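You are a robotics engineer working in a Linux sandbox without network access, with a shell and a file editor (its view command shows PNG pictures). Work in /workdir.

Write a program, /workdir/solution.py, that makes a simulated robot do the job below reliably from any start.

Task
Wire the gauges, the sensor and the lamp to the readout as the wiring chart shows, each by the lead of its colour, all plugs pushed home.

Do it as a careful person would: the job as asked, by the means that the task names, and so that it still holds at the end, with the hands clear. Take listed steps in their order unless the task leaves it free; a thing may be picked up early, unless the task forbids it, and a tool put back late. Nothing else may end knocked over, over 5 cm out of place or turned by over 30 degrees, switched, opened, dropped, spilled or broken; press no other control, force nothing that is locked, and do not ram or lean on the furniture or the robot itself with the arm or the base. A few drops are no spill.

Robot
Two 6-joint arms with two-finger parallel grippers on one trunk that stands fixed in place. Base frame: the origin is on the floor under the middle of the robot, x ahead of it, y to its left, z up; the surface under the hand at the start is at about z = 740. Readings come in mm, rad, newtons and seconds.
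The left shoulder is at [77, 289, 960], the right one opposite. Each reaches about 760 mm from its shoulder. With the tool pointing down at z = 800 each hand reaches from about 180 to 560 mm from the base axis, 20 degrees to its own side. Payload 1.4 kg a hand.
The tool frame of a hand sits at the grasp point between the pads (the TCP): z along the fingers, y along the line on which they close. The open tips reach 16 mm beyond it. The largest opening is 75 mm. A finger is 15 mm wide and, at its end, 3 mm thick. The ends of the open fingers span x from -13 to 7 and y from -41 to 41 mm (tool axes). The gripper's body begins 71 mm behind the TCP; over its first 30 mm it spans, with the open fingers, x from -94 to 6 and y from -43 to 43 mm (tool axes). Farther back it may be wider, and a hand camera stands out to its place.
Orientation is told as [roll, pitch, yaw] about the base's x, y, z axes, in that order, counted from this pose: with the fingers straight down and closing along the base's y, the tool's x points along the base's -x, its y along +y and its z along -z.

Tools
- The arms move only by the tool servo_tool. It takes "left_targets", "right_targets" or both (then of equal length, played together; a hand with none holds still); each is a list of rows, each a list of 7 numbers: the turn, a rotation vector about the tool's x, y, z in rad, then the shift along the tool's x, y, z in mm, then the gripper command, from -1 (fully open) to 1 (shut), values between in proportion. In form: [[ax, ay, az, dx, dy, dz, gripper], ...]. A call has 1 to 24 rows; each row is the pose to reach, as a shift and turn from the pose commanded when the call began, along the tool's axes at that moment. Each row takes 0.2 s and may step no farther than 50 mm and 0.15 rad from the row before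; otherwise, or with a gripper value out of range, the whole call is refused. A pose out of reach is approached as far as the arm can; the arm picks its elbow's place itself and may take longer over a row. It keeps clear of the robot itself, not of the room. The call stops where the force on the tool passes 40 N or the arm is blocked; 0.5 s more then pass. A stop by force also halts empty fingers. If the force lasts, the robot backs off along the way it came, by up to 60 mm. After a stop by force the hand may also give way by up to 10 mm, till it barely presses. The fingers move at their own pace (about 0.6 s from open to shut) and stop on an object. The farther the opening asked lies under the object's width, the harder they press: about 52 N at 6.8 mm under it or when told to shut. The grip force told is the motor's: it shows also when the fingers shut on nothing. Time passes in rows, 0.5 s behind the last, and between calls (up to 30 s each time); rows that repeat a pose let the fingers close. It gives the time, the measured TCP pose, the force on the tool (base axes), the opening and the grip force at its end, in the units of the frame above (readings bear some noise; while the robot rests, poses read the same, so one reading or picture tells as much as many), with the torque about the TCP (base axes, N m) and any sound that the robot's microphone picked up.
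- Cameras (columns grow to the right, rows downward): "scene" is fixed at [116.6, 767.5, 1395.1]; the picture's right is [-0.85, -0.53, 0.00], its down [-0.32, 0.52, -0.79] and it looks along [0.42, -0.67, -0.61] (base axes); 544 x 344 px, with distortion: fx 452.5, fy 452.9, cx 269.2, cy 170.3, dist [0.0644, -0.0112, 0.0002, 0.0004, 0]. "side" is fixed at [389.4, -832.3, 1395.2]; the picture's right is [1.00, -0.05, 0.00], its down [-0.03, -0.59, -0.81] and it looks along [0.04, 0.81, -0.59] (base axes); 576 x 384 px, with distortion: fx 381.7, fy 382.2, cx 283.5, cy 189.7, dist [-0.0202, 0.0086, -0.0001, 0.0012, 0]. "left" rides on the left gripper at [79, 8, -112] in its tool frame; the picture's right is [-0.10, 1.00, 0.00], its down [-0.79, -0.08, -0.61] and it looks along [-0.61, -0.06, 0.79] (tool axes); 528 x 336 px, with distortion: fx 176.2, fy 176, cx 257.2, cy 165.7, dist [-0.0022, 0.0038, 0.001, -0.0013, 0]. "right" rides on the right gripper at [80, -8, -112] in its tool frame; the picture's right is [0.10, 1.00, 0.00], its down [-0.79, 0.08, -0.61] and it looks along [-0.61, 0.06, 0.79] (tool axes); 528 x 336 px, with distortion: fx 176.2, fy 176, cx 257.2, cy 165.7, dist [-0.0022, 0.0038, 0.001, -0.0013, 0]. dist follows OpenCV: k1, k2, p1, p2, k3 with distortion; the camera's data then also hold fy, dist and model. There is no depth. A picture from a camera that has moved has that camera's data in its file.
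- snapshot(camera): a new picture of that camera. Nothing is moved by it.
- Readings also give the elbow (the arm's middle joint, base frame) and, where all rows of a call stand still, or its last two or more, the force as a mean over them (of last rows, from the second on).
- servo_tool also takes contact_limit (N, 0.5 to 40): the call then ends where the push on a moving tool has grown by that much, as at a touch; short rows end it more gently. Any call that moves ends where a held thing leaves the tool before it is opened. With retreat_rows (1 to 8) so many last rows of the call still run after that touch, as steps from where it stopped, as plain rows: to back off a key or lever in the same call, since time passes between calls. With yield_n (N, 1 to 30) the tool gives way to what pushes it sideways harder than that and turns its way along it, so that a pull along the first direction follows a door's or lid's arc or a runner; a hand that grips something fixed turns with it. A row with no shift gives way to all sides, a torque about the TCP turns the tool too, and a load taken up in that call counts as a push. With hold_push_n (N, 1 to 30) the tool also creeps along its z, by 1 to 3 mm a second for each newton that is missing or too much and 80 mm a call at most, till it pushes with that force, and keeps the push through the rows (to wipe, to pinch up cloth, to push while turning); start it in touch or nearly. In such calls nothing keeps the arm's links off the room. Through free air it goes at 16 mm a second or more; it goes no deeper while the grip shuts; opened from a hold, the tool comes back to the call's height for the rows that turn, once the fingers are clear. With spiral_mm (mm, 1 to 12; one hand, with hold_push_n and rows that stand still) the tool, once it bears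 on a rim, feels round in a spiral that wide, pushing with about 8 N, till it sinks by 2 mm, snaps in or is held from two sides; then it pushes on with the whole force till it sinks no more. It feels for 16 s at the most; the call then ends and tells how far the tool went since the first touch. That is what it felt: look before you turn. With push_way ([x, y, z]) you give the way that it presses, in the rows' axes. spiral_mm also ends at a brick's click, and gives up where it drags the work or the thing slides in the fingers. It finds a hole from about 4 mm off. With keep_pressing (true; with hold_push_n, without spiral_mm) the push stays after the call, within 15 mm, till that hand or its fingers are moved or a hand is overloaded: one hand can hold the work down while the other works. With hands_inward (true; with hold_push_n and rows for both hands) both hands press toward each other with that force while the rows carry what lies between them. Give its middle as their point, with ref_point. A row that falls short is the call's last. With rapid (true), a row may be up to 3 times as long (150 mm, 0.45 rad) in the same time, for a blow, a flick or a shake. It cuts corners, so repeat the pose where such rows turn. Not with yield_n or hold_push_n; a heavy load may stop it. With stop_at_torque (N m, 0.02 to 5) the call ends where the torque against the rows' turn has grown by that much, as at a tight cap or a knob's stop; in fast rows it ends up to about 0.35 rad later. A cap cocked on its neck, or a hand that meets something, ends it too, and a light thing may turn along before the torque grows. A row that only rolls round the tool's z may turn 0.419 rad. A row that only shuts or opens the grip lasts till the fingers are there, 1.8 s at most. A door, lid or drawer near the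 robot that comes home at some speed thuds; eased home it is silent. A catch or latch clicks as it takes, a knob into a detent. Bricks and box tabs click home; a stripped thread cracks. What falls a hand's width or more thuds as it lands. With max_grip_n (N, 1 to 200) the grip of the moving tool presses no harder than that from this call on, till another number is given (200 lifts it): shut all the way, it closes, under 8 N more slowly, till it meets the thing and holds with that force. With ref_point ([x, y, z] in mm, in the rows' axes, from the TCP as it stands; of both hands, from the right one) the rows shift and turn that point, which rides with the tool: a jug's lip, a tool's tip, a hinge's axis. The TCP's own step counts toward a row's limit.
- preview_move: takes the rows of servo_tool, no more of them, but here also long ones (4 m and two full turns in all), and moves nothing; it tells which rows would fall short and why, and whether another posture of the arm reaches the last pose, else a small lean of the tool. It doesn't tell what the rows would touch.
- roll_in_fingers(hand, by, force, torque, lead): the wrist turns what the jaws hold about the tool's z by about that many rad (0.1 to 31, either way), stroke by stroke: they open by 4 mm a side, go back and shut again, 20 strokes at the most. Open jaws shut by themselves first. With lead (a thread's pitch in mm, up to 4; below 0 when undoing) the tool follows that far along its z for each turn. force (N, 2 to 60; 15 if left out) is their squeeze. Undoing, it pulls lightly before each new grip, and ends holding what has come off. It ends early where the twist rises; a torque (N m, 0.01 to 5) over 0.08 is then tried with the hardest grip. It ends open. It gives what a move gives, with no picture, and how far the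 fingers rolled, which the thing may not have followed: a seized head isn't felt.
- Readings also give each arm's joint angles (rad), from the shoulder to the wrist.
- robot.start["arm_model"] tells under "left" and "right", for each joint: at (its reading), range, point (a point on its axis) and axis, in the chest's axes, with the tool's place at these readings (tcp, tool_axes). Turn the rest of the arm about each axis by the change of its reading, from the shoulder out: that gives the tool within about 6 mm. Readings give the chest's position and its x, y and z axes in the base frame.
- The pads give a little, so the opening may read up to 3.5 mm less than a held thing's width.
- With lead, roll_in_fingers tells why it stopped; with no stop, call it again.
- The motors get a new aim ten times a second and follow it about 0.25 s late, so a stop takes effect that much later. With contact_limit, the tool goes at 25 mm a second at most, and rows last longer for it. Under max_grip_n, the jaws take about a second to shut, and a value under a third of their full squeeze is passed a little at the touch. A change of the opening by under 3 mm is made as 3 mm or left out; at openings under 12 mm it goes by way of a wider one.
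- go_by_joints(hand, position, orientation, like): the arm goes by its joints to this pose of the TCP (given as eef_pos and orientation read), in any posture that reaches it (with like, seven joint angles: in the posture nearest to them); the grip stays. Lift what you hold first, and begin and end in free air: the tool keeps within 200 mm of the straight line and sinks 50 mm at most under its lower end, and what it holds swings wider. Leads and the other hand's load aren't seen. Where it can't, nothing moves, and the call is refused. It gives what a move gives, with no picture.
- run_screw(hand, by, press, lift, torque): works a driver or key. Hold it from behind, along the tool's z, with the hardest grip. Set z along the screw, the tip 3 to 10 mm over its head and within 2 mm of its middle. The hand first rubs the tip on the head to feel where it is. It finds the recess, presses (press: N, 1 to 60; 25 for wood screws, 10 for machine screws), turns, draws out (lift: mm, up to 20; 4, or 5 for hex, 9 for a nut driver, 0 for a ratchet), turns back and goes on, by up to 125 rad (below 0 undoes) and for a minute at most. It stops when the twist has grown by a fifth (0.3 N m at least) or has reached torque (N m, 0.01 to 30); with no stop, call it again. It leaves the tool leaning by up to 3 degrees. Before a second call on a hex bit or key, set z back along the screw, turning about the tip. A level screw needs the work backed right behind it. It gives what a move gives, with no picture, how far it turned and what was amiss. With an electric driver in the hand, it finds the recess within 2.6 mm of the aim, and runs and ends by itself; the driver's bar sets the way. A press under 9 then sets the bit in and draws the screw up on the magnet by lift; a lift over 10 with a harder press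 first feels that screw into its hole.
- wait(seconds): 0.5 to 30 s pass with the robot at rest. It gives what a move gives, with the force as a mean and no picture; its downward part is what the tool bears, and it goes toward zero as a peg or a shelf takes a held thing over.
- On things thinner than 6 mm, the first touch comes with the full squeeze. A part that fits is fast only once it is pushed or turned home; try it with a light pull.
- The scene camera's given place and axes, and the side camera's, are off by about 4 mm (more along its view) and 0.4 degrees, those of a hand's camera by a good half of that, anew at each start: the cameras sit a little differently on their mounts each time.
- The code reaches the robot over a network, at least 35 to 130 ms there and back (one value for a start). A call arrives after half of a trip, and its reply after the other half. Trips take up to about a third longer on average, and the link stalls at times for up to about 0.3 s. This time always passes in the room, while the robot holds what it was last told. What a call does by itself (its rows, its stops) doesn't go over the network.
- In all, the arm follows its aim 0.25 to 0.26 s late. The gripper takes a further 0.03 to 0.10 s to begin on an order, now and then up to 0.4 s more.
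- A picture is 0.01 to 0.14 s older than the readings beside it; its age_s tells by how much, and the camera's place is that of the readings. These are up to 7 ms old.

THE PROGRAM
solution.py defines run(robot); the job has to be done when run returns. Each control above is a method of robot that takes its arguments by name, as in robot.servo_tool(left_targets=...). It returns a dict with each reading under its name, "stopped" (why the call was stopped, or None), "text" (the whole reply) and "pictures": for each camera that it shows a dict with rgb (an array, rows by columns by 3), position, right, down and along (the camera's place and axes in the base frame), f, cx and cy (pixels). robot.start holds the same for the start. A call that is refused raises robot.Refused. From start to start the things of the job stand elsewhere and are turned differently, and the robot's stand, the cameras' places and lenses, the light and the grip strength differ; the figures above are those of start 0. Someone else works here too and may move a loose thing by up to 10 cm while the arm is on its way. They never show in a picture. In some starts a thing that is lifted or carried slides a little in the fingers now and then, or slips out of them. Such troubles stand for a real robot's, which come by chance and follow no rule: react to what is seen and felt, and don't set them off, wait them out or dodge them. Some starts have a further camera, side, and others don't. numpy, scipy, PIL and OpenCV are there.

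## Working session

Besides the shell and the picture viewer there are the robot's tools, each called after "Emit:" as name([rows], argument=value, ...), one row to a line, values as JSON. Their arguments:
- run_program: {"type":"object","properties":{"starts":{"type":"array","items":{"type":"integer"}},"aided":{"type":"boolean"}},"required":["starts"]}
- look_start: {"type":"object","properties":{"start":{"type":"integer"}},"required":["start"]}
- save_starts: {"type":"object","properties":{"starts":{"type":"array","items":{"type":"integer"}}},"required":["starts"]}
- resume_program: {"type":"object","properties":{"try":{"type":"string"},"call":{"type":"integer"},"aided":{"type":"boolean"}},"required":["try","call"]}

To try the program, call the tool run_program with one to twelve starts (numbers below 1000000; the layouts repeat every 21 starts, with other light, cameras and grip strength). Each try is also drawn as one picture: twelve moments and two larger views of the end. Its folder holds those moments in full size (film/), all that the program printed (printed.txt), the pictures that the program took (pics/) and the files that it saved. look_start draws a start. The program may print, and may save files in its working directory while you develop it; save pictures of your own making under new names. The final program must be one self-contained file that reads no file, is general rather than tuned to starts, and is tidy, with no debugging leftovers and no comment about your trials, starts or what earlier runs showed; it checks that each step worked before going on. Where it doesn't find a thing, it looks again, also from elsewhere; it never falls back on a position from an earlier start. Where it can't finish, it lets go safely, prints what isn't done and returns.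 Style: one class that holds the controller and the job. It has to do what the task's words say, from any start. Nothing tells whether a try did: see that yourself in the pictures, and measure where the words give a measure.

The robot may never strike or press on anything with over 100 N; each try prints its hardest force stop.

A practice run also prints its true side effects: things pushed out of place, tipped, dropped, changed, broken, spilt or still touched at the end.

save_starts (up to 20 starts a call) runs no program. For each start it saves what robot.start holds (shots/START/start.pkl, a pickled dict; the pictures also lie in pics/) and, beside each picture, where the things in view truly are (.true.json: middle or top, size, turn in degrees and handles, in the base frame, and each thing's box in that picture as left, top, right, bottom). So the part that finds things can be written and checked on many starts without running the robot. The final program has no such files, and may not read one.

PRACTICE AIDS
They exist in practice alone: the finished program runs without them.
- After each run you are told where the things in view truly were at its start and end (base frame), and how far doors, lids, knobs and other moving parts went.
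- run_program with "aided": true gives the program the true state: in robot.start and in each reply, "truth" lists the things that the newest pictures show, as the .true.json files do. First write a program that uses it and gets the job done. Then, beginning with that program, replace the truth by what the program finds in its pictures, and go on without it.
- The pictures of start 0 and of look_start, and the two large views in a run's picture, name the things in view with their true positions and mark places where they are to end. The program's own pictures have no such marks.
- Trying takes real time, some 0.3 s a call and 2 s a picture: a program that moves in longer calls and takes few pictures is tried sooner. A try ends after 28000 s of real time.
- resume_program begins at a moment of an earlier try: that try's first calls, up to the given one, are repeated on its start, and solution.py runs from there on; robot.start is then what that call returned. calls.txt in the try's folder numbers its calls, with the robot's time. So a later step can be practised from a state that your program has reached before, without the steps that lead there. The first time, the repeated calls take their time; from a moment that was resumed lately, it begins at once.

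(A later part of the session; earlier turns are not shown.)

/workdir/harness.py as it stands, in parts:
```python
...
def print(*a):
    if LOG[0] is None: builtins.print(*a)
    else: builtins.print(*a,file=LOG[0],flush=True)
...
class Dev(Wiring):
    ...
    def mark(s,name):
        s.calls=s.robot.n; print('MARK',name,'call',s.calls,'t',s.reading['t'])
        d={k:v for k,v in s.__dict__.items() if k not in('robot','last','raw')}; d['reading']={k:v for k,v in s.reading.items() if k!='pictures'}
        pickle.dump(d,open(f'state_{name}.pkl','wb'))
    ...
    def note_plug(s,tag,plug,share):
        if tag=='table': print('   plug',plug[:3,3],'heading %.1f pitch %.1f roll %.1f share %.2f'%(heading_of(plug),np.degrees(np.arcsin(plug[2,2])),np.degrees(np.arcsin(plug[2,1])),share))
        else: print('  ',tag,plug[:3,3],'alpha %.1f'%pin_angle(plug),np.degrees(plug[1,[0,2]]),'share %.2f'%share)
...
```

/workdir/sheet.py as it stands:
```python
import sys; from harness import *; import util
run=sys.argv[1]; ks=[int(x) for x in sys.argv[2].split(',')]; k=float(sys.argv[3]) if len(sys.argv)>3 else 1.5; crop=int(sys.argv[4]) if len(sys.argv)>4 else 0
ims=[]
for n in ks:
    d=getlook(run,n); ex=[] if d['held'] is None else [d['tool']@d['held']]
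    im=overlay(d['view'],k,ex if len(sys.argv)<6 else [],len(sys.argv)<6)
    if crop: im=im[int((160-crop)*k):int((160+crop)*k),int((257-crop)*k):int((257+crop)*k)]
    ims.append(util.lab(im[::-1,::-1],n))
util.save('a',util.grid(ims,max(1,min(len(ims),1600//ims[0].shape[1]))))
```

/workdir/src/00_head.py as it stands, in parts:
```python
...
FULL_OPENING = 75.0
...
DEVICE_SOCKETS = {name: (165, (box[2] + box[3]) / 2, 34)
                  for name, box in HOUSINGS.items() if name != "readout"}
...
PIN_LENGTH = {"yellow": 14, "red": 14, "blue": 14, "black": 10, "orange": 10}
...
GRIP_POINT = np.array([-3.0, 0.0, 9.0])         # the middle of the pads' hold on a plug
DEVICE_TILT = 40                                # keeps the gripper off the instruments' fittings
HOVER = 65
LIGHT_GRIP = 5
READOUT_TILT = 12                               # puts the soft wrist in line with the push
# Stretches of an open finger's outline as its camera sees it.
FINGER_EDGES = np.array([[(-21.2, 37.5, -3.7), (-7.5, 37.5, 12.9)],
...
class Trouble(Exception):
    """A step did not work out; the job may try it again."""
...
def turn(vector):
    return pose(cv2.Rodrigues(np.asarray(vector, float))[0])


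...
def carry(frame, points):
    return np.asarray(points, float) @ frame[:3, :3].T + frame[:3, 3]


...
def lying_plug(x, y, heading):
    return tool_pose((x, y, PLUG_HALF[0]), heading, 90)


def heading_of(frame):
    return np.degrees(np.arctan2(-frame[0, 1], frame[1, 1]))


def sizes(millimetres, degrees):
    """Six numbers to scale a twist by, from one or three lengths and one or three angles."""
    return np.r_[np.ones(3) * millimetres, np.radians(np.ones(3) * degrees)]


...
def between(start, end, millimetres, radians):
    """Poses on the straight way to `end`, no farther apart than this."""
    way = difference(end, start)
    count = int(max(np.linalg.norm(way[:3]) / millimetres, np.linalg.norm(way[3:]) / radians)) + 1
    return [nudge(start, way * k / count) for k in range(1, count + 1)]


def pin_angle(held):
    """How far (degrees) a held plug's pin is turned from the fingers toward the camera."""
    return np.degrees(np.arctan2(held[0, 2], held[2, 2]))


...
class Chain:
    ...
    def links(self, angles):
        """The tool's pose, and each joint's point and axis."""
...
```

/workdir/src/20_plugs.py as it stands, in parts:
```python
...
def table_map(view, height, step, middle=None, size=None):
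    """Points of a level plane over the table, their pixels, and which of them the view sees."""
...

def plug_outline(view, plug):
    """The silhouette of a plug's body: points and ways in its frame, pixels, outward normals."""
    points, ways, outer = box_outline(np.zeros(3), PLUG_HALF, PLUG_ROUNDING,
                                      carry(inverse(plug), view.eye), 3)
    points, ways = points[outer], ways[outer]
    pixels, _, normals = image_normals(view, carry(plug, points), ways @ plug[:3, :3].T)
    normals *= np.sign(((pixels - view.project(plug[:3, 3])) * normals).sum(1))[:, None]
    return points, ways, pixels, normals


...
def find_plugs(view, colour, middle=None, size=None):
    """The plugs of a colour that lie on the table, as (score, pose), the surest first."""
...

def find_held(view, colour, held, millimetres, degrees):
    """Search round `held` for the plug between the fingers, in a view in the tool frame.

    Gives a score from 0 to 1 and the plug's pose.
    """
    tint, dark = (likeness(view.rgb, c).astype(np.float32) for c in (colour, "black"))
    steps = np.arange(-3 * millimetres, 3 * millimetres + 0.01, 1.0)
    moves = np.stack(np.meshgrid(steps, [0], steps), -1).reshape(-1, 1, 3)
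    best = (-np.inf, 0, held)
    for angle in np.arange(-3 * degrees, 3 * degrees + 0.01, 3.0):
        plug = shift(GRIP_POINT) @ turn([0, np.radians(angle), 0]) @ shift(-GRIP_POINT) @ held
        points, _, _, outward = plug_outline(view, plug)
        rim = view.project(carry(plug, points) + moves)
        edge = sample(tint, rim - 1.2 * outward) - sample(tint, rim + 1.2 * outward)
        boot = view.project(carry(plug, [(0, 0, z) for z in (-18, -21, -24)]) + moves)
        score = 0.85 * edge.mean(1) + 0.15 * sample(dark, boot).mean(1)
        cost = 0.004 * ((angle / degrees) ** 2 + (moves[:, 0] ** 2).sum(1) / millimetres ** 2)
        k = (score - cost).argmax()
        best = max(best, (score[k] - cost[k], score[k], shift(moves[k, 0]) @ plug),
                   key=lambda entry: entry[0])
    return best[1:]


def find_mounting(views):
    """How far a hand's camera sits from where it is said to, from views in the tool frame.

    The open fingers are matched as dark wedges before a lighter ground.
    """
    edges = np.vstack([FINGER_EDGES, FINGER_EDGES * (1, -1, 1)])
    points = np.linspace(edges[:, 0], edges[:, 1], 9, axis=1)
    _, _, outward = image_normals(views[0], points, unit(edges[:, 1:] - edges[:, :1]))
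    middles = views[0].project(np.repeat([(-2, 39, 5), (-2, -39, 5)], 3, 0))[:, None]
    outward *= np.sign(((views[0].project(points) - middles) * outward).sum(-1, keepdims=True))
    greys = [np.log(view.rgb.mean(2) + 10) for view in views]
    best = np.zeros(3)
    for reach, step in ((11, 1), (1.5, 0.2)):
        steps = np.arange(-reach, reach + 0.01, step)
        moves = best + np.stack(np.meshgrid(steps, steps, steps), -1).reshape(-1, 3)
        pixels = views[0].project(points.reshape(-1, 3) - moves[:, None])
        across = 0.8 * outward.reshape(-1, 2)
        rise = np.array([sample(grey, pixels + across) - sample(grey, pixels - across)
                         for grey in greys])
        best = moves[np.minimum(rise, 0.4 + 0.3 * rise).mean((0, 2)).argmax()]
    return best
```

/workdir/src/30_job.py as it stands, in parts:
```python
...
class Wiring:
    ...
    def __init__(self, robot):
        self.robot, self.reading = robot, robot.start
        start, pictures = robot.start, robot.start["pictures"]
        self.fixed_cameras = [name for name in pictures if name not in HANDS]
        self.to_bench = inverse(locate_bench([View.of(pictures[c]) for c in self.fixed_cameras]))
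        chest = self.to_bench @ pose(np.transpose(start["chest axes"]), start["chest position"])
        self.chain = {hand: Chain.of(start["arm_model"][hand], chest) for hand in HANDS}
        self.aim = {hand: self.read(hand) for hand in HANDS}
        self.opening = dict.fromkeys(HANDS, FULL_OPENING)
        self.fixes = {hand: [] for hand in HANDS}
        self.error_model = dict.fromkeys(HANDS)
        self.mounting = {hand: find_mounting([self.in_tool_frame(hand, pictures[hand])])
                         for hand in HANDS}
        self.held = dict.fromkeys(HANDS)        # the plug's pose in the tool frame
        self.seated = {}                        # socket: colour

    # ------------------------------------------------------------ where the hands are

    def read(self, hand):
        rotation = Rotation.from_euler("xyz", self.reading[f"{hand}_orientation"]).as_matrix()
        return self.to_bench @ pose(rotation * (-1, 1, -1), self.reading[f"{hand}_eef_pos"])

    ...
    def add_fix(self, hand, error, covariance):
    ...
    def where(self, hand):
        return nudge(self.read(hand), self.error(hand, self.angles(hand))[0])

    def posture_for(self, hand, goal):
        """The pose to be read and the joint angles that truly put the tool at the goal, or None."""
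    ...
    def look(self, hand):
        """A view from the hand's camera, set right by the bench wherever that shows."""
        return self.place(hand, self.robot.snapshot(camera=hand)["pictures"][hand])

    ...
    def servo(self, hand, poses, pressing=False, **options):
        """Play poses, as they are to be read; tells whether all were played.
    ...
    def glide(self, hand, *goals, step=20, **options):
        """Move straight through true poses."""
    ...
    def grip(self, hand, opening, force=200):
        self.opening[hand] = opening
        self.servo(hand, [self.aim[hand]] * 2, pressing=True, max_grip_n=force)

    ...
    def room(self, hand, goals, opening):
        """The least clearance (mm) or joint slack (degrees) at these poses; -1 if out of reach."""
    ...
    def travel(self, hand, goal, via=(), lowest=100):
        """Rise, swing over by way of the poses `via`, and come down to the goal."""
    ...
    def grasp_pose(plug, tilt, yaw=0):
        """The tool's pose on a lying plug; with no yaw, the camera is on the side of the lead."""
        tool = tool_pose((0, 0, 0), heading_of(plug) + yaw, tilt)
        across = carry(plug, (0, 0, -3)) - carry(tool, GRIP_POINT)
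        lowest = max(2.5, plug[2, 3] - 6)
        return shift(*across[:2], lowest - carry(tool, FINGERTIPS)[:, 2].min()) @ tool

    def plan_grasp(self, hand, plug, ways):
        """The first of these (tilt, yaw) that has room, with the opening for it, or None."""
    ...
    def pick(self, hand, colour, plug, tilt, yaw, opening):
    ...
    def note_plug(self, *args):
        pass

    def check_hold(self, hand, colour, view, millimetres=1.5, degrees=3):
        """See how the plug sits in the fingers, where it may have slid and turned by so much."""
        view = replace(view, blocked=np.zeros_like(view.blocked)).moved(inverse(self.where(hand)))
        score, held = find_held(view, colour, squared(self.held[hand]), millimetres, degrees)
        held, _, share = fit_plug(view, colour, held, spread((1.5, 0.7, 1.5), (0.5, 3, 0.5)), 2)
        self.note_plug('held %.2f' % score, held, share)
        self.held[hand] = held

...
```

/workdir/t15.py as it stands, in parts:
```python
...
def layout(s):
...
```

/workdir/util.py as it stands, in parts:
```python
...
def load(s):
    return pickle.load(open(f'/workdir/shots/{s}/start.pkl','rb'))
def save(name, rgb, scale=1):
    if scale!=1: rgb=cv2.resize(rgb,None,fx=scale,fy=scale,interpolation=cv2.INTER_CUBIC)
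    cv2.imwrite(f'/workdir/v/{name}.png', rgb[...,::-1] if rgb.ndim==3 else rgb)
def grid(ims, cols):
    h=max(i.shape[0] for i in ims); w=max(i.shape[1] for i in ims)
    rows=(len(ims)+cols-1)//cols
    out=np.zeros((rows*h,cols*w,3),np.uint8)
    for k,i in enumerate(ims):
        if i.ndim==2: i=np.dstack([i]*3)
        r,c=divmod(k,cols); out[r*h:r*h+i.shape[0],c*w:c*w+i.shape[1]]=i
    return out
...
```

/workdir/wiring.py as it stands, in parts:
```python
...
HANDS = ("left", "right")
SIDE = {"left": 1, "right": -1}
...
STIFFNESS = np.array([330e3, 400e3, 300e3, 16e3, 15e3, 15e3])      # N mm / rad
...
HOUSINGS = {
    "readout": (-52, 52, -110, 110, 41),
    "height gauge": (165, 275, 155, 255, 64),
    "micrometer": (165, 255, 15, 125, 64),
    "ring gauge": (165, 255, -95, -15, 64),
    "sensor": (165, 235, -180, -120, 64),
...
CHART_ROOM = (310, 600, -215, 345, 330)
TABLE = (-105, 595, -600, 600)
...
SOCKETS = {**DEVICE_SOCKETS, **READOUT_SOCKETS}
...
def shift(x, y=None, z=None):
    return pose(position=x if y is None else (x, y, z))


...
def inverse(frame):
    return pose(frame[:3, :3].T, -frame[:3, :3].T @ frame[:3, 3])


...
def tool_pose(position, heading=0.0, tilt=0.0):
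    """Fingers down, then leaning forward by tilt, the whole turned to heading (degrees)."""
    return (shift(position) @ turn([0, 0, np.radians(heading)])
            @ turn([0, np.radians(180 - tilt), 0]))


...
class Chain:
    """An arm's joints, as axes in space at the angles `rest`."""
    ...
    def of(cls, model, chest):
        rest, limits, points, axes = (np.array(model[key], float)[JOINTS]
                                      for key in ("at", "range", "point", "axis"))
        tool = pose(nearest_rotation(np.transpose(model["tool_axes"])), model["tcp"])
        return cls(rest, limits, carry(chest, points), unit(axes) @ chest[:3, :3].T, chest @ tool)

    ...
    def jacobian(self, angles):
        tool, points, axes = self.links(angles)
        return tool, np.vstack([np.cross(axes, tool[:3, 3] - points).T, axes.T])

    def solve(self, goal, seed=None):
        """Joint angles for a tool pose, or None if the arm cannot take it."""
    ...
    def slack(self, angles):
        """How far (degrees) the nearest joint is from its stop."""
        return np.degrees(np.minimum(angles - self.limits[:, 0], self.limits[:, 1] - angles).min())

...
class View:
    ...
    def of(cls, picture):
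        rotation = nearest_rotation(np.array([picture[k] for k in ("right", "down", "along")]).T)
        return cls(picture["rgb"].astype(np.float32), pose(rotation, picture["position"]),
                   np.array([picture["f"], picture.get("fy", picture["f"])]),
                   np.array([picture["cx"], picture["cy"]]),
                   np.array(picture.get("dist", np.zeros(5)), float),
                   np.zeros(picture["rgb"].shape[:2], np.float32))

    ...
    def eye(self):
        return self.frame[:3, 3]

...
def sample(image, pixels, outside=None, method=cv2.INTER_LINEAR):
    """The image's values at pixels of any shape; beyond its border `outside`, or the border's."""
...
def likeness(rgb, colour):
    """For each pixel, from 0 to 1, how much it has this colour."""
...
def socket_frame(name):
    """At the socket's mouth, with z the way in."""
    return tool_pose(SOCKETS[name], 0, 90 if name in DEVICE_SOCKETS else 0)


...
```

```bash
cd /workdir && cat > t17.py <<'E'
from wiring import *; import util,pickle
np.set_printoptions(precision=1,suppress=True,linewidth=200)
d=util.load(0); O=pickle.load(open('O.pkl','rb'))
def chains(s):
    o=np.array(O[s])[:2]; B=shift(*o,740); return o,{h:Chain.of(d['arm_model'][h],inverse(B)@shift(d['chest position'])) for h in HANDS}
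o,ch=chains(0); print(np.degrees(ch['left'].limits).T)
for s in range(21):
    o,ch=chains(s); line=f'{s:2d} {o.round()} '
    for h,n in(('left','3'),('left','2'),('right','1'),('right','TRIG'),('right','OUT')):
        T=tool_pose(np.add(SOCKETS[n],(-9,0,20)),0,60); q=ch[h].solve(T)
        if q is None: line+=' none'; continue
        _,J=ch[h].jacobian(q); dq=J.T@np.array([0,0,-30,0,0,0])/STIFFNESS
        line+=f' {n}:{ch[h].slack(q):.0f}/{ch[h].slack(q+dq):.0f} p{np.degrees(q[3]):.0f} y{np.degrees(q[4]):.0f}'
    print(line)
o,ch=chains(0); c=ch['left']
print('tilt -30 feasibility: rows radius, cols heading-azimuth')
for r in range(180,520,40):
    line=f'{r} '
    for hd in range(-120,121,20):
        qs=[c.solve(tool_pose((77+r-o[0],289-o[1],z),hd,-30)) for z in (15,75)]
        line+='   .' if any(q is None for q in qs) else '%4d'%min(c.slack(q) for q in qs)
    print(line)
E
python t17.py
```

```text
[[-148.  -88.    2.  -88.    2. -118.]
 [ 173.  118.  175.   88.  178.  118.]]
 0 [349.  34.]  3:40/39 p-28 y135 2:31/30 p-36 y132 1:36/46 p2 y142 TRIG:41/45 p-23 y137 OUT:37/36 p-31 y134
 1 [ 349. -116.]  3:36/46 p3 y142 2:37/47 p-6 y141 1:40/38 p-29 y135 TRIG:17/15 p-52 y122 OUT:11/10 p-59 y115
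 2 [ 349. -118.]  3:36/46 p3 y142 2:37/47 p-6 y141 1:39/38 p-29 y135 TRIG:16/15 p-52 y121 OUT:11/10 p-59 y114
 3 [405. -70.]  3:42/50 p-10 y136 2:44/52 p-18 y134 1:45/53 p-22 y133 TRIG:34/32 p-42 y122 OUT:28/27 p-48 y117
 4 [352. -70.]  3:38/47 p-7 y140 2:39/49 p-16 y139 1:40/49 p-20 y138 TRIG:25/24 p-43 y128 OUT:18/17 p-51 y122
 5 [400. -72.]  3:41/50 p-10 y137 2:43/51 p-17 y135 1:45/52 p-22 y133 TRIG:33/31 p-43 y122 OUT:27/25 p-49 y117
 6 [407. -18.]  3:45/52 p-20 y133 2:48/49 p-28 y130 1:42/51 p-12 y136 TRIG:44/42 p-34 y127 OUT:36/35 p-40 y123
 7 [351. -26.]  3:40/49 p-16 y138 2:42/43 p-24 y136 1:38/48 p-11 y140 TRIG:33/32 p-35 y132 OUT:25/24 p-43 y128
 8 [354. -16.]  3:40/49 p-19 y138 2:43/42 p-27 y135 1:38/48 p-9 y140 TRIG:36/34 p-33 y133 OUT:28/26 p-41 y129
 9 [299.  25.]  3:37/36 p-21 y141 2:28/27 p-30 y138 1:33/44 p6 y145 TRIG:37/39 p-19 y141 OUT:30/29 p-28 y139
10 [350. -75.]  3:37/47 p-6 y141 2:39/48 p-15 y139 1:41/48 p-21 y137 TRIG:24/22 p-44 y127 OUT:17/16 p-52 y122
11 [301.  -9.]  3:36/45 p-14 y142 2:36/35 p-23 y140 1:34/45 p-1 y144 TRIG:32/30 p-27 y139 OUT:23/21 p-35 y136
12 [356.  82.]  3:31/29 p-38 y130 2:23/22 p-46 y126 1:35/46 p13 y143 TRIG:39/48 p-14 y139 OUT:41/48 p-22 y137
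13 [400. -74.]  3:41/50 p-9 y137 2:43/51 p-17 y135 1:45/52 p-22 y133 TRIG:32/31 p-43 y122 OUT:26/25 p-49 y117
14 [348.  37.]  3:39/38 p-29 y135 2:31/29 p-37 y132 1:36/46 p3 y142 TRIG:41/46 p-22 y137 OUT:38/37 p-30 y134
15 [399. -23.]  3:44/52 p-19 y134 2:46/49 p-27 y132 1:42/50 p-13 y136 TRIG:41/40 p-35 y128 OUT:34/33 p-41 y124
16 [407. -33.]  3:44/52 p-17 y134 2:46/53 p-25 y132 1:43/51 p-15 y135 TRIG:41/39 p-36 y126 OUT:34/32 p-43 y122
17 [351.  82.]  3:30/29 p-38 y131 2:23/21 p-46 y126 1:35/46 p14 y143 TRIG:39/48 p-13 y139 OUT:41/47 p-21 y137
18 [371.  62.]  3:37/36 p-35 y131 2:29/28 p-42 y126 1:37/47 p7 y141 TRIG:41/50 p-18 y137 OUT:44/45 p-26 y134
19 [ 304. -124.]  3:33/44 p10 y145 2:34/45 p1 y144 1:33/32 p-26 y139 TRIG:8/7 p-53 y127 OUT:1/0 p-63 y119
20 [351.  33.]  3:41/39 p-28 y135 2:32/31 p-36 y132 1:36/46 p2 y142 TRIG:41/45 p-23 y137 OUT:37/36 p-31 y134
tilt -30 feasibility: rows radius, cols heading-azimuth
180   18  31  41  34  29  26  25  26  30  37  38  27  14
220   25  38  40  31  24  20  19  21  26  33  43  35  21
260   25  46  37  26  19  14  13  15  20  29  40  42  20
300   21  43  33  21  12   6   4   7  13  23  36  39  16
340   18  40  28  14   3   .   .   .   5  17  31  37  13
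380   15  38  23   5   .   .   .   .   .   8  25  35  11
420   13  36  14   .   .   .   .   .   .   .  17  33   9
460   11  29   .   .   .   .   .   .   .   .   4  31   8
500    9  18   .   .   .   .   .   .   .   .   .  22   7
```

```bash
cd /workdir && for r in 008 009 010; do echo == $r; tail -n 26 runs/${r}_*/printed.txt | cut -c1-200; done
```

```text
== 008
gap -10 t 39.9 p [ 131.1  -235.77   42.19] d [-6.63 -0.76 -1.75] [-0.21  1.64  0.28] F [-7.9, -1.1, 9.2] w 15.1 51.5
      []
gap -12 t 40.8 p [ 131.29 -235.9    42.31] d [-8.44 -0.88 -1.63] [-0.31  2.23  0.31] F [-8.2, -0.5, 10.0] w 15.1 52.0
      []
  look 13 right call 40 backing 116 corr [0.44 0.36 0.94] [ 0.15 -0.12  0.11]
t: 40.8
left_eef_pos: [320.3, 97.2, 970.2]
left_orientation: [0.002, -0.004, -0.001]
left_ft_force: [-0.3, -0.1, 0.0]
left_torque: [0.02, -0.02, -0.01]
left_gripper_width: 75.0
left_grip_force: 0.0
left_joint angles: [0.59, 0.36, 0.0, 1.436, 1.344, 1.574, 0.586]
left_elbow: [154.0, 237.0, 1207.1]
right_eef_pos: [485.3, -204.8, 787.2]
right_orientation: [-0.019, -0.673, 0.019]
right_ft_force: [-8.2, -0.5, 10.0]
right_torque: [-0.04, -0.23, 0.03]
right_gripper_width: 15.1
right_grip_force: 52.0
right_joint angles: [0.267, 0.527, 0.0, 2.108, -0.147, 1.742, 0.195]
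right_elbow: [207.0, -260.0, 1187.8]
right joints allow a turn about the tool's z of: [1.92, -2.269]
chest position: [-0.2, 0.1, 959.9]
chest axes: [[1.0, 0.0, 0.0004], [0.0, 1.0, -0.0001], [-0.0004, 0.0001, 1.0]]
MARK pushed call 40 t 40.8
== 009
  look 12 right call 31 backing 155 corr [ 0.49  0.41 -0.05] [ 0.01 -0.17  0.06]
held change [-0.  0.  0.  0.  0.  0.] 0.0
  look 13 right call 34 backing 153 corr [ 0.86 -1.01 -0.35] [ 0.04 -0.25 -0.14]
start tip [ 0.26 -0.7  -1.68] [ 0.15 -0.05  0.1 ] F [0.3, -0.9, -0.9] [0.01, -0.03, 0.01] 15.1 []
touch tip [-1.75 -0.15  1.22] [-0.03 -0.05 -0.05] F [0.6, -0.9, 0.9] [0.0, 0.0, 0.03] 15.1 []
3 tip [-1.18  0.25  3.7 ] [-0.21 -0.69 -0.13] F [-0.9, 0.1, -0.3] [0.01, 0.08, -0.01] 15.1 []
6 tip [-0.54 -0.11  5.11] [-0.11 -0.57 -0.03] F [-2.1, 0.0, -1.9] [-0.03, 0.12, 0.02] 15.1 []
9 tip [-0.87 -0.97  7.48] [ 0.03 -0.4  -0.14] F [-5.4, -1.5, -3.4] [0.0, 0.14, -0.01] 15.1 []
12 tip [-1.27 -1.22  9.05] [ 0.21 -0.57 -0.35] F [-8.8, -2.6, -3.2] [0.0, 0.11, -0.03] 15.1 []
  look 14 right call 43 backing 128 corr [-2.88  1.34 -2.24] [-0.15  0.28  0.45]
MARK pushed call 43 t 44.5
== 010
   seen tip [0.42 0.06 7.41] [ 0.04 -0.23 -0.1 ] F [-9.9, 0.1, -2.1] [0.01, 0.11, -0.04] 15.1 []
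15 tip [-0.21  0.23  8.55] [-0.03 -0.02 -0.12] F [-13.1, -0.8, -2.9] [0.0, 0.15, -0.03] 15.1 []
  look 15 right call 46 backing 144 corr [-1.14 -0.17 -0.93] [ 0.2   0.37 -0.11]
   seen tip [0.43 0.19 8.06] [-0.02  0.09 -0.08] F [-13.1, -0.8, -2.9] [0.0, 0.15, -0.03] 15.1 []
18 tip [0.25 0.14 8.94] [-0.05  0.35  0.08] F [-12.7, -1.1, -5.7] [0.0, 0.26, 0.05] 15.1 []
  look 16 right call 48 backing 137 corr [-1.46  0.28 -0.88] [ 0.15  0.22 -0.19]
   seen tip [0.67 0.41 8.42] [-0.06  0.42  0.09] F [-12.7, -1.1, -5.7] [0.0, 0.26, 0.05] 15.1 []
21 tip [-0.03  0.4   9.57] [-0.04  0.19  0.01] F [-15.0, -0.6, -4.8] [-0.01, 0.26, -0.02] 15.1 []
  look 17 right call 50 backing 145 corr [-0.93 -0.13 -0.84] [ 0.13  0.52 -0.05]
   seen tip [0.53 0.4  9.23] [-0.06  0.31 -0.01] F [-15.0, -0.6, -4.8] [-0.01, 0.26, -0.02] 15.1 []
24 tip [-0.78  0.59 12.3 ] [ 0.11 -0.27 -0.  ] F [-11.9, -0.1, -10.8] [-0.03, 0.48, 0.04] 15.1 []
  look 18 right call 52 backing 136 corr [-1.71 -0.59 -1.27] [ 0.06  0.42 -0.14]
   seen tip [-0.08  0.42 11.8 ] [ 0.09 -0.18 -0.1 ] F [-11.9, -0.1, -10.8] [-0.03, 0.48, 0.04] 15.1 []
27 tip [ 0.35  0.4  13.51] [0.07 0.44 0.03] F [-20.1, 0.1, -9.6] [-0.02, 0.26, -0.03] 15.1 ['heard: snap']
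  look 19 right call 54 backing 129 corr [-1.62 -0.3  -0.4 ] [ 0.3   0.22 -0.15]
   seen tip [ 0.42  0.44 12.97] [0.04 0.46 0.18] F [-20.1, 0.1, -9.6] [-0.02, 0.26, -0.03] 15.1 ['heard: snap']
   STOP 55 stopped in row 3 (right hand): the arm was blocked; the commanded pose is now the measured one
30 tip [6.03 1.27 6.17] [-0.28  2.29  0.17] F [2.2, 1.7, -5.3] [-0.01, 0.13, 0.03] 15.1 ['stops so far: 1', 'stopped in row 3 (right hand): the arm was blocked; the commanded pose is now the measured 
  look 20 right call 56 backing 127 corr [ 4.78 -0.91  3.77] [ 0.4  -0.45 -0.73]
   seen tip [ 2.93 -0.46  9.35] [0.59 2.   0.75] F [2.2, 1.7, -5.3] [-0.01, 0.13, 0.03] 15.1 ['stops so far: 1', 'stopped in row 3 (right hand): the arm was blocked; the commanded pose is now the meas
   STOP 58 stopped in row 4 (right hand): the arm was blocked; the commanded pose is now the measured one
33 tip [0.93 0.38 8.74] [0.17 0.58 0.85] F [1.1, 0.6, -5.0] [-0.03, 0.09, 0.03] 15.0 ['stops so far: 2', 'stopped in row 4 (right hand): the arm was blocked; the commanded pose is now the measured one
  look 21 right call 59 backing 137 corr [ 2.35 -0.13  1.78] [ 0.11 -0.21 -0.06]
   seen tip [-0.23 -0.04  9.77] [0.36 0.47 1.03] F [1.1, 0.6, -5.0] [-0.03, 0.09, 0.03] 15.0 ['stops so far: 2', 'stopped in row 4 (right hand): the arm was blocked; the commanded pose is now the meas
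  look 22 right call 60 backing 136 corr [1.36 0.16 0.95] [-0.1  -0.09  0.14]
MARK pushed call 60 t 61.8
```

```bash
cd /workdir && cat > t18.py <<'E'
from t15 import *
ims=[]
COL={'red':(220,0,0),'yellow':(220,200,0),'blue':(0,0,255),'black':(0,0,0),'orange':(255,130,0)}
for s in range(21):
    o=np.array(O[s])[:2]; k=0.3
    im=np.full((230,380,3),255,np.uint8)
    px=lambda p:(int(190-(p[1])*k),int(185-(p[0])*k))
    for b in [*HOUSINGS.values(),CHART_ROOM,TABLE]: cv2.rectangle(im,px((b[0],b[2])),px((b[1],b[3])),(150,150,150),1)
    for h in HANDS:
        c=np.array([77,289*SIDE[h]])-o
        for r in (560,660): cv2.circle(im,px(c),int(r*k),(170,230,170),1)
    th={}
    for c in('scene','side','left','right'):
        for t in json.load(open(f'shots/{s}/pics/000_{c}.true.json'))['things']: th[t['name'],tuple(t['centre'])]=t
    L=[]
    for t in th.values():
        col=t['name'].split()[0]
        if t['name'].endswith('lead'):
            cs=np.array(t['corners'])[:,:2]-o
            cv2.polylines(im,[np.array([px(p) for p in cs])],False,COL[col],1,cv2.LINE_AA); L.append((col[:3],len(cs),round(np.linalg.norm(np.diff(cs,axis=0),axis=1).sum())))
    for col,p,hd in layout(s):
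        u=np.array([np.cos(np.radians(hd)),np.sin(np.radians(hd))]); p=p-o
        cv2.line(im,px(p-14*u),px(p+14*u),COL[col],4); cv2.line(im,px(p),px(p+32*u),COL[col],1)
    if s<2: print(L)
    ims.append(util.lab(im,s))
util.save('a',util.grid(ims,4))
E
python t18.py; python -c "
import json
for t in json.load(open('/workdir/shots/0/pics/000_scene.true.json'))['things'][:3]: print(t)"
```

```text
[('yel', 4, 268), ('red', 4, 331), ('blu', 4, 318), ('bla', 4, 318), ('ora', 4, 273)]
[('yel', 4, 270), ('red', 4, 335), ('blu', 4, 267), ('bla', 4, 318), ('ora', 4, 315)]
{'name': 'yellow lead', 'centre': [444.0, 311.0, 743.0], 'corners': [[371.0, 260.0, 748.0], [441.0, 222.0, 748.0], [490.0, 355.0, 742.0], [446.0, 371.0, 742.0]], 'top_z': 748.0, 'box': [214, 236, 297, 292]}
{'name': 'yellow plug', 'centre': [428.0, 198.0, 748.0], 'size': [16.0, 16.0, 58.0], 'yaw': 58.0, 'tilt': 90, 'foot_top_z': [740.0, 756.0], 'box': [274, 225, 299, 239]}
{'name': 'yellow plug', 'centre': [358.0, 237.0, 748.0], 'size': [16.0, 16.0, 58.0], 'yaw': 76.0, 'tilt': 90, 'foot_top_z': [740.0, 756.0], 'box': [296, 251, 321, 266]}
```

View /workdir/v/a.png

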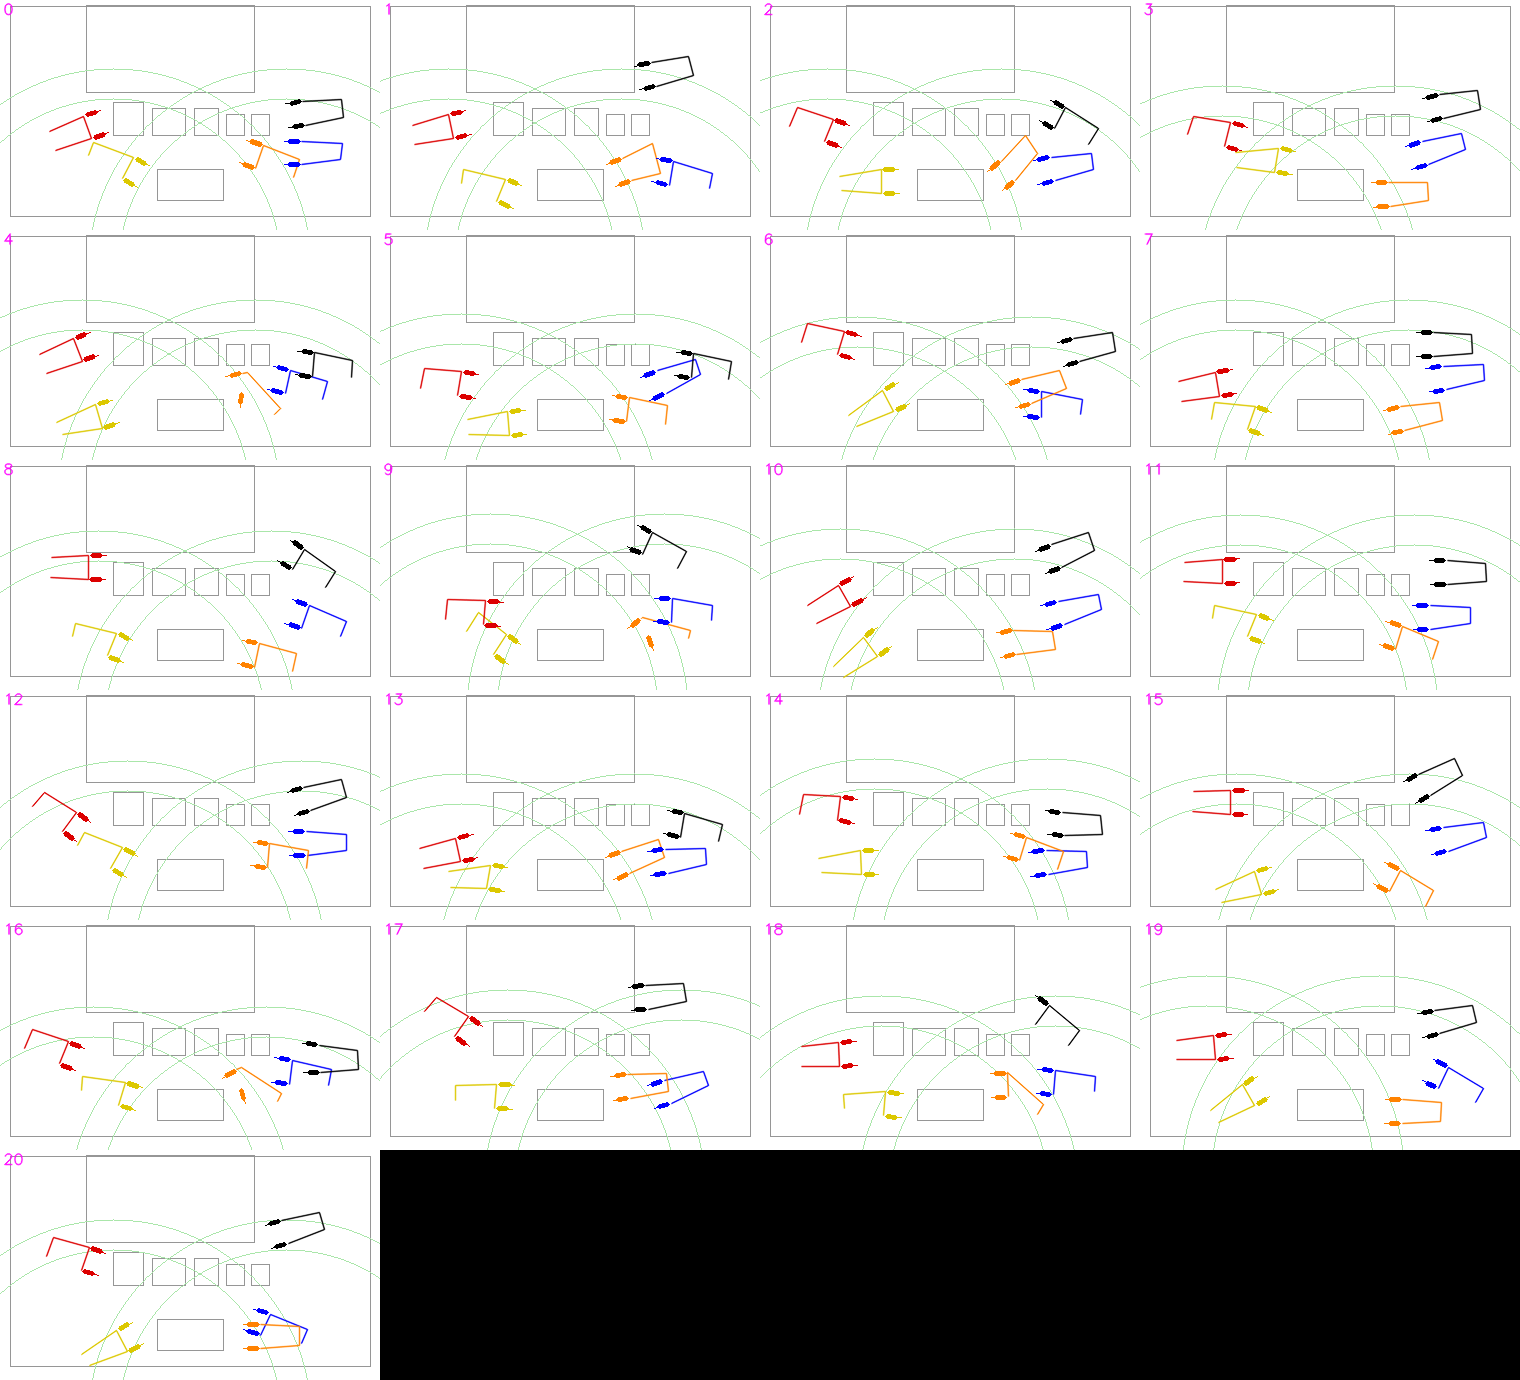

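```bash
cd /workdir && python - <<'E'
import re
s=open('src/30_job.py').read()
i=s.index('    def check_hold(')
s=s[:i]
s+='''    def put_down(self, hand, plug):
        tool = plug @ inverse(self.held[hand])
        self.travel(hand, shift(0, 0, 25) @ tool)
        self.look(hand)
        self.glide(hand, shift(0, 0, 1) @ tool, step=10)
        self.let_go(hand, 36)
        self.glide(hand, shift(0, 0, 40) @ tool)

    def let_go(self, hand, opening):
        self.grip(hand, opening)
        self.held[hand] = None

    def plan_rest(self, hand, colour, way, anchor):
        """A free place to lay the held plug such that it can be taken again in this way."""
        gap = self.gaps(colour)
        shoulder = self.chain[hand].points[0]
        flipped = pin_angle(self.held[hand]) > 0
        options = []
        for x in range(-60, 141, 20):
            for y in SIDE[hand] * np.arange(140, 441, 20):
                azimuth = bearing((x, y) - shoulder[:2])
                for heading in range(0, 360, 15):
                    if max(abs(wrap(heading + yaw - azimuth)) for yaw in (180 * flipped, way[1])) > 105:
                        continue
                    plug = lying_plug(x, y, heading)
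                    free = at_places(gap, carry(plug, [(0, 0, z) for z in (-45, -25, 0, 25)]))
                    span = np.linalg.norm(plug[:2, 3] - anchor)
                    cost = (3 * max(0, 35 - free[1:].min()) + max(0, 20 - free[0])
                            + 0.3 * abs(wrap(heading - bearing(plug[:2, 3] - anchor)))
                            + 0.15 * abs(span - 230) + 2 * max(0, span - 300))
                    options.append((cost, plug))
        for _, plug in sorted(options, key=lambda option: option[0])[:400]:
            rest = plug @ turn([0, 0, np.pi * flipped])
            tools = (self.grasp_pose(plug, *way), rest @ inverse(self.held[hand]))
            if self.room(hand, [*tools, *(shift(0, 0, 90) @ tool for tool in tools)], 40) > 10:
                return rest
        raise Trouble(f"there is no place to lay the {colour} plug")

    # ------------------------------------------------------------ finding the leads

    def chart_table(self, view):
        """Enter what the view shows of the table into the maps of the leads."""
        grid, pixels, seen = table_map(view, LEAD_RADIUS, MAP_STEP)
        seen &= np.linalg.norm(grid - view.eye, axis=-1) < 3.2 * view.eye[2]
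        for colour in PIN_LENGTH:
            marks = sample(likeness(view.rgb, colour).astype(np.float32), pixels)
            self.maps[colour] = np.where(seen, marks, self.maps[colour])

    def gaps(self, colour):
        """A map of the distance to the nearest other lead, or to where nothing is known."""
        others = np.max([marks for other, marks in self.maps.items() if other != colour], 0)
        free = cv2.copyMakeBorder(np.uint8(others < 0.35)[1:-1, 1:-1], 1, 1, 1, 1, cv2.BORDER_CONSTANT)
        return MAP_STEP * cv2.distanceTransform(free, cv2.DIST_L2, 3)

    def survey(self, hand, colour, count):
        """Look over the hand's side of the table till so many loose plugs are found."""
        plugs = []
        self.maps = {name: np.full(MAP_SHAPE, np.nan) for name in PIN_LENGTH}
        for x, y, z, heading, tilt in VIEWPOINTS:
            goal = tool_pose((x, SIDE[hand] * y, z), SIDE[hand] * heading, tilt)
            if self.room(hand, [goal], FULL_OPENING) < 5:
                continue
            self.opening[hand] = FULL_OPENING
            self.travel(hand, goal)
            view = self.look(hand)
            self.chart_table(view)
            for score, plug in find_plugs(view, colour):
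                if all(np.linalg.norm(plug[:2, 3] - other[:2, 3]) > 17 for other in plugs):
                    plugs.append(plug)
                    self.note_plug('found %.2f' % score, plug, 0)
            if len(plugs) >= count:
                break
        return plugs

    # ------------------------------------------------------------ plugging in

    def bear(self, hand, goal, point, force):
        """Command a true pose, and as much more as the soft joints give to a push at the point."""
        posture = self.posture_for(hand, goal)
        if posture is None:
            raise Trouble(f"the {hand} hand cannot reach its goal")
        chain, angles = self.chain[hand], posture[1]
        torques = chain.jacobian(angles)[1].T @ np.r_[force, np.cross(point - goal[:3, 3], force)]
        target = chain.links(angles + torques / STIFFNESS)[0]
        for step in between(self.aim[hand], target, 30, 0.12):
            self.servo(hand, [step], pressing=True)

    def plan_socket(self, hand, name):
        """The socket's frame, turned about its axis so that the arm has room."""
        if name in DEVICE_SOCKETS:
            return socket_frame(name)
        frames = [tool_pose(SOCKETS[name], heading) for heading in range(-40, 41, 10)]
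        return max(frames, key=lambda frame: min(20, self.room(
            hand, [frame @ shift(0, 0, z) @ inverse(self.held[hand]) for z in (-16, -70)], 30))
            - 0.15 * abs(heading_of(frame)))
'''
s=s.replace('''        self.seated = {}                        # socket: colour
''','''        self.seated = {}                        # socket: colour
        self.maps = {}                          # colour: where on the table it was seen
''')
open('src/30_job.py','w').write(s)
p=open('src/20_plugs.py').read()
i=p.index('def find_held('); j=p.index('def find_mounting(')
p=p[:i]+p[j:]
p=p.replace('''def plug_outline(''','''def at_places(chart, points):
    """The values of a map of the whole table at these points."""
    return sample(chart, (points[..., :2] - (TABLE[0], TABLE[2])) / MAP_STEP, outside=0.0)


def plug_outline(''')
open('src/20_plugs.py','w').write(p)
h=open('src/00_head.py').read()
h=h.replace('''DEVICE_TILT = 40                                # keeps the gripper off the instruments' fittings
HOVER = 65
LIGHT_GRIP = 5
READOUT_TILT = 12                               # puts the soft wrist in line with the push
''','''LEAD_RADIUS = 2.5
HOVER = 65
# Ways to take a lying plug, as the tool's tilt and its turn from the pin's heading.
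DEVICE_WAY = (40, 0)                            # from behind, for a level socket
READOUT_WAY = (-30, 180)                        # from the pin's side, for an upright one
OTHER_WAYS = [(tilt, yaw + flip) for yaw in (0, 20, -20) for tilt in (15, 0, 30, -15, 40, -30)
              for flip in (0, 180)]
# Where the left hand looks over the table from: x, y, z, heading, tilt.
VIEWPOINTS = ((70, 300, 150, -10, 0), (200, 370, 150, -10, 10), (-30, 250, 150, -40, -15),
              (60, 120, 200, -20, 10), (130, 430, 150, 30, 0), (260, 380, 170, -30, 35))
MAP_STEP = 2.5
MAP_SHAPE = (481, 281)
''')
h=h.replace('''def sizes(''','''def bearing(way):
    return np.degrees(np.arctan2(way[1], way[0]))


def wrap(degrees):
    return (degrees + 180) % 360 - 180


def sizes(''')
open('src/00_head.py','w').write(h)
t=open('harness.py').read()
t=t.replace("if tag=='table': print('   plug',","if not tag.startswith('held'): print('  ',tag,")
open('harness.py','w').write(t)
E
cat build.sh; sh build.sh
cat > solution.py <<'E'
import sys; sys.path.insert(0,'/workdir')
from harness import *
def run(robot):
    j=Dev(robot); h='left'; c='red'; name='micrometer'
    j.look(h)
    P=j.survey(h,c,2); plug=min(P,key=lambda p:p[0,3])
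    j.pick(h,c,plug,*j.plan_grasp(h,plug,[DEVICE_WAY])); j.note_plug('held',j.held[h],0); j.look(h)
    S=j.plan_socket(h,name); n=16+PIN_LENGTH[c]
    at=lambda x,y,d: S@shift(x,y,d-n)@inverse(j.held[h])
    tip=lambda: carry(inverse(S)@j.where(h)@j.held[h],(0,0,n))
    here=j.where(h); goal=at(0,0,-30)
    j.travel(h,goal,[shift(min(0,70-p[0,3]),0,0)@p for p in (here,goal)]); j.look(h); print(tip())
    j.glide(h,at(0,0,-14)); j.look(h); print(tip())
    j.glide(h,at(0,0,-6)); j.look(h); print(tip())
    j.mark('hover')
    for off in ((0,0),(2,0),(-2,0),(0,2),(0,-2),(4,0),(-4,0)):
        print('offset',off)
        j.glide(h,at(*off,-8)); j.glide(h,at(*off,-5)); j.glide(h,at(*off,-2.5)); print('  free',tip())
        for F in (0,3,6,9):
            d=max(0,tip()[2])
            j.bear(h,at(*off,d+0.5),S[:3,3],F*S[:3,2]); print('  F',F,tip(),j.reading[h+'_ft_force'])
        j.look(h); j.fixes[h].pop(); j.add_fix(h,np.zeros(6),1e6*np.eye(6))
        j.bear(h,at(*off,-3),S[:3,3],0*S[:3,2]); print('  unload',tip()); j.bear(h,at(*off,-12),S[:3,3],0*S[:3,2]); print('  back',tip())
E
```

```text
#!/bin/sh
cd /workdir; cat src/*.py > wiring.py
```

Emit:
run_program(starts=[0])

```text
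start 0: the program ran to its end; ended at 91 s after 96 calls; force stops 0; side effects: wire red lead b is still touched; picture: runs/014_start0/film.png
truly, at the start (base frame, mm): yellow lead middle [444.0, 311.0, 743.0]; yellow plug middle [428.0, 198.0, 748.0], turned 58.0 degrees; yellow plug middle [358.0, 237.0, 748.0], turned 76.0 degrees; red lead middle [514.0, 450.0, 743.0]; red plug middle [587.0, 363.0, 748.0], turned 105.0 degrees; red plug middle [512.0, 336.0, 748.0], turned 125.0 degrees; blue lead middle [457.0, -418.0, 744.0]; blue plug middle [495.0, -312.0, 748.0], turned 138.0 degrees; blue plug middle [417.0, -312.0, 748.0], turned -90.0 degrees; black lead middle [597.0, -425.0, 743.0]; black plug middle [624.0, -317.0, 748.0], turned 95.0 degrees; black plug middle [545.0, -327.0, 748.0], turned 89.0 degrees; orange lead middle [420.0, -273.0, 743.0]; orange plug middle [489.0, -186.0, 748.0], turned 74.0 degrees; orange plug middle [413.0, -162.0, 748.0], turned 79.0 degrees
truly, at the end (base frame, mm): yellow lead middle [444.0, 313.0, 743.0]; yellow plug middle [438.0, 206.0, 748.0], turned 50.0 degrees; yellow plug middle [363.0, 226.0, 748.0], turned 66.0 degrees; red lead middle [403.0, 175.0, 775.0]; red plug middle [494.0, 275.0, 748.0], turned 29.0 degrees; red plug middle [485.0, 102.0, 789.0], turned 180.0 degrees; blue lead middle [457.0, -418.0, 744.0]; blue plug middle [495.0, -312.0, 748.0], turned 138.0 degrees; blue plug middle [417.0, -312.0, 748.0], turned -90.0 degrees; black lead middle [597.0, -425.0, 743.0]; black plug middle [624.0, -317.0, 748.0], turned 95.0 degrees; black plug middle [545.0, -327.0, 748.0], turned 89.0 degrees; orange lead middle [420.0, -273.0, 743.0]; orange plug middle [489.0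, -186.0, 748.0], turned 74.0 degrees; orange plug middle [413.0, -162.0, 748.0], turned 79.0 degrees; wiring chart middle [804.0, 135.0, 903.0], turned -89.0 degrees
```

```bash
cd /workdir && cat runs/014*/log.txt | cut -c1-150
```

```text
  look 1 left call 1 backing 237 corr [-0.97  7.06  2.31] [-0.03 -0.8   1.98]
  look 2 left call 3 backing 248 corr [ 2.7   1.06 -0.59] [-0.04 -0.14  0.25]
   found 1.00 [158.44 308.19   8.  ] heading -75.0 pitch 0.0 roll 0.0 share 0.00
   found 0.85 [234.54 332.58   8.  ] heading -69.0 pitch 0.0 roll 0.0 share 0.00
  look 3 left call 5 backing 68 corr [-0.18 -1.12 -1.53] [ 0.12  0.03 -0.35]
   table [160.3  305.83   6.77] heading -71.6 pitch 0.2 roll -3.5 share 0.89
  look 4 left call 7 backing 63 corr [-0.15  1.32  0.16] [-0.08 -0.01  0.16]
   table [160.83 305.69   6.98] heading -71.5 pitch 1.0 roll -4.1 share 0.93
   held [-0.37  0.   15.47] alpha -50.6 [0. 0.] share 0.00
  look 5 left call 12 backing 56 corr [ 0.1  -0.05 -0.61] [ 0.02  0.18 -0.01]
  look 6 left call 15 backing 220 corr [-2.62 -0.15  0.71] [-0.17  0.2  -0.06]
[ -0.72   1.78 -32.58]
  look 7 left call 17 backing 190 corr [-0.1  -0.04 -0.13] [ 0.04  0.04 -0.06]
[  0.49   0.08 -13.65]
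  look 8 left call 19 backing 180 corr [-0.55 -0.22 -0.21] [ 0.    0.04 -0.08]
[  2.59  -0.04 -11.26]
MARK hover call 19 t 27.2
offset (0, 0)
  free [ 3.4   0.93 -9.93]
  F 0 [ 5.28  0.62 -8.96] [-14.4, 1.0, 6.4]
  F 3 [ 4.66  0.67 -8.42] [-16.2, 0.7, 6.2]
  F 6 [ 3.88  0.69 -7.51] [-14.6, -0.1, 1.7]
  F 9 [ 3.01  0.82 -6.68] [-17.3, -0.7, 3.2]
  look 9 left call 27 backing 191 corr [-3.86 -1.16 -1.85] [ 0.15  0.77 -0.5 ]
  unload [ 4.68 -0.11 -9.05]
  back [ 1.31 -0.07 -9.29]
offset (2, 0)
  free [ 4.57  0.78 -8.14]
  F 0 [ 7.41  0.63 -7.56] [-16.5, -0.1, 5.8]
  F 3 [ 6.67  0.63 -6.99] [-17.0, -0.4, 7.3]
  F 6 [ 5.94  0.54 -6.32] [-18.1, 1.2, 1.5]
  F 9 [ 6.24  0.97 -5.36] [-22.4, -0.1, 4.2]
  look 10 left call 38 backing 195 corr [-5.04 -1.66 -2.27] [ 0.21  0.89 -0.6 ]
  unload [ 7.69  0.2  -7.69]
  back [ 3.75 -0.26 -7.85]
offset (-2, 0)
  free [-1.42  0.93 -7.43]
  F 0 [-0.1   1.63 -6.76] [-16.2, 1.0, 3.0]
  F 3 [ 0.04  1.81 -5.92] [-20.8, 1.4, 5.8]
  F 6 [-0.4   1.77 -5.24] [-19.8, 0.6, 1.9]
  F 9 [-0.52  1.84 -4.41] [-23.6, 0.6, 2.8]
  look 11 left call 49 backing 195 corr [-5.33 -1.33 -2.51] [ 0.2   0.93 -0.6 ]
  unload [ 0.12  0.94 -6.99]
  back [-2.78 -0.04 -6.83]
offset (0, 2)
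  free [ 2.45  1.93 -5.49]
  F 0 [ 3.04  1.7  -4.47] [-15.7, -1.4, 2.5]
  F 3 [ 2.82  1.92 -3.98] [-17.5, -0.1, 0.4]
  F 6 [ 1.82  1.97 -3.03] [-19.6, -1.1, -0.5]
  F 9 [ 1.36  1.96 -2.09] [-20.4, -0.1, -1.0]
  look 12 left call 60 backing 199 corr [-5.67 -1.45 -3.38] [ 0.18  1.02 -0.64]
  unload [ 2.84  1.54 -4.77]
  back [-0.58  1.97 -4.92]
offset (0, -2)
  free [ 0.89  1.59 -4.08]
  F 0 [ 3.4   1.08 -3.37] [-15.0, 2.2, 2.0]
  F 3 [ 2.65  0.75 -2.29] [-15.8, 2.0, 2.2]
  F 6 [ 2.39  1.16 -1.35] [-18.2, 2.4, -0.5]
  F 9 [ 1.56  0.9  -0.92] [-20.4, 3.0, -1.6]
  look 13 left call 71 backing 178 corr [-5.12  0.12 -3.22] [ 0.4   1.01 -0.46]
  unload [ 2.61 -0.19 -3.34]
  back [-2.43 -5.18 -2.41]
offset (4, 0)
  free [ 2.9  -3.05 -1.22]
  F 0 [ 4.1  -3.04 -0.37] [-12.3, -0.3, 2.1]
  F 3 [ 3.73 -3.2   0.85] [-13.5, -0.3, 1.0]
  F 6 [ 3.99 -2.99  1.78] [-15.8, 0.1, 0.4]
  F 9 [ 4.45 -2.89  3.34] [-17.0, -0.4, 0.4]
  look 14 left call 82 backing 155 corr [-4.91 -1.68 -2.7 ] [ 0.2   0.85 -0.62]
  unload [ 4.02 -3.49  0.82]
  back [-5.47 -2.6   5.61]
offset (-4, 0)
  free [-6.89 -0.37  1.88]
  F 0 [-4.24  0.78  1.79] [-1.0, 0.3, -0.2]
  F 3 [-6.31  0.17  4.59] [-3.5, -0.1, 1.1]
  F 6 [-6.17  0.58  5.15] [-6.9, 0.5, 0.5]
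  F 9 [-6.86  0.96  6.22] [-12.8, 1.7, 3.5]
  look 15 left call 93 backing 191 corr [-2.48 -1.01 -1.25] [ 0.05  0.42 -0.3 ]
  unload [-2.04  0.52 -3.54]
  back [ -3.16   0.64 -12.93]
```

```bash
cd /workdir && python sheet.py 014 5,6,7,8,9,11,14,15 2.5 75
```

```text
(no output)
```

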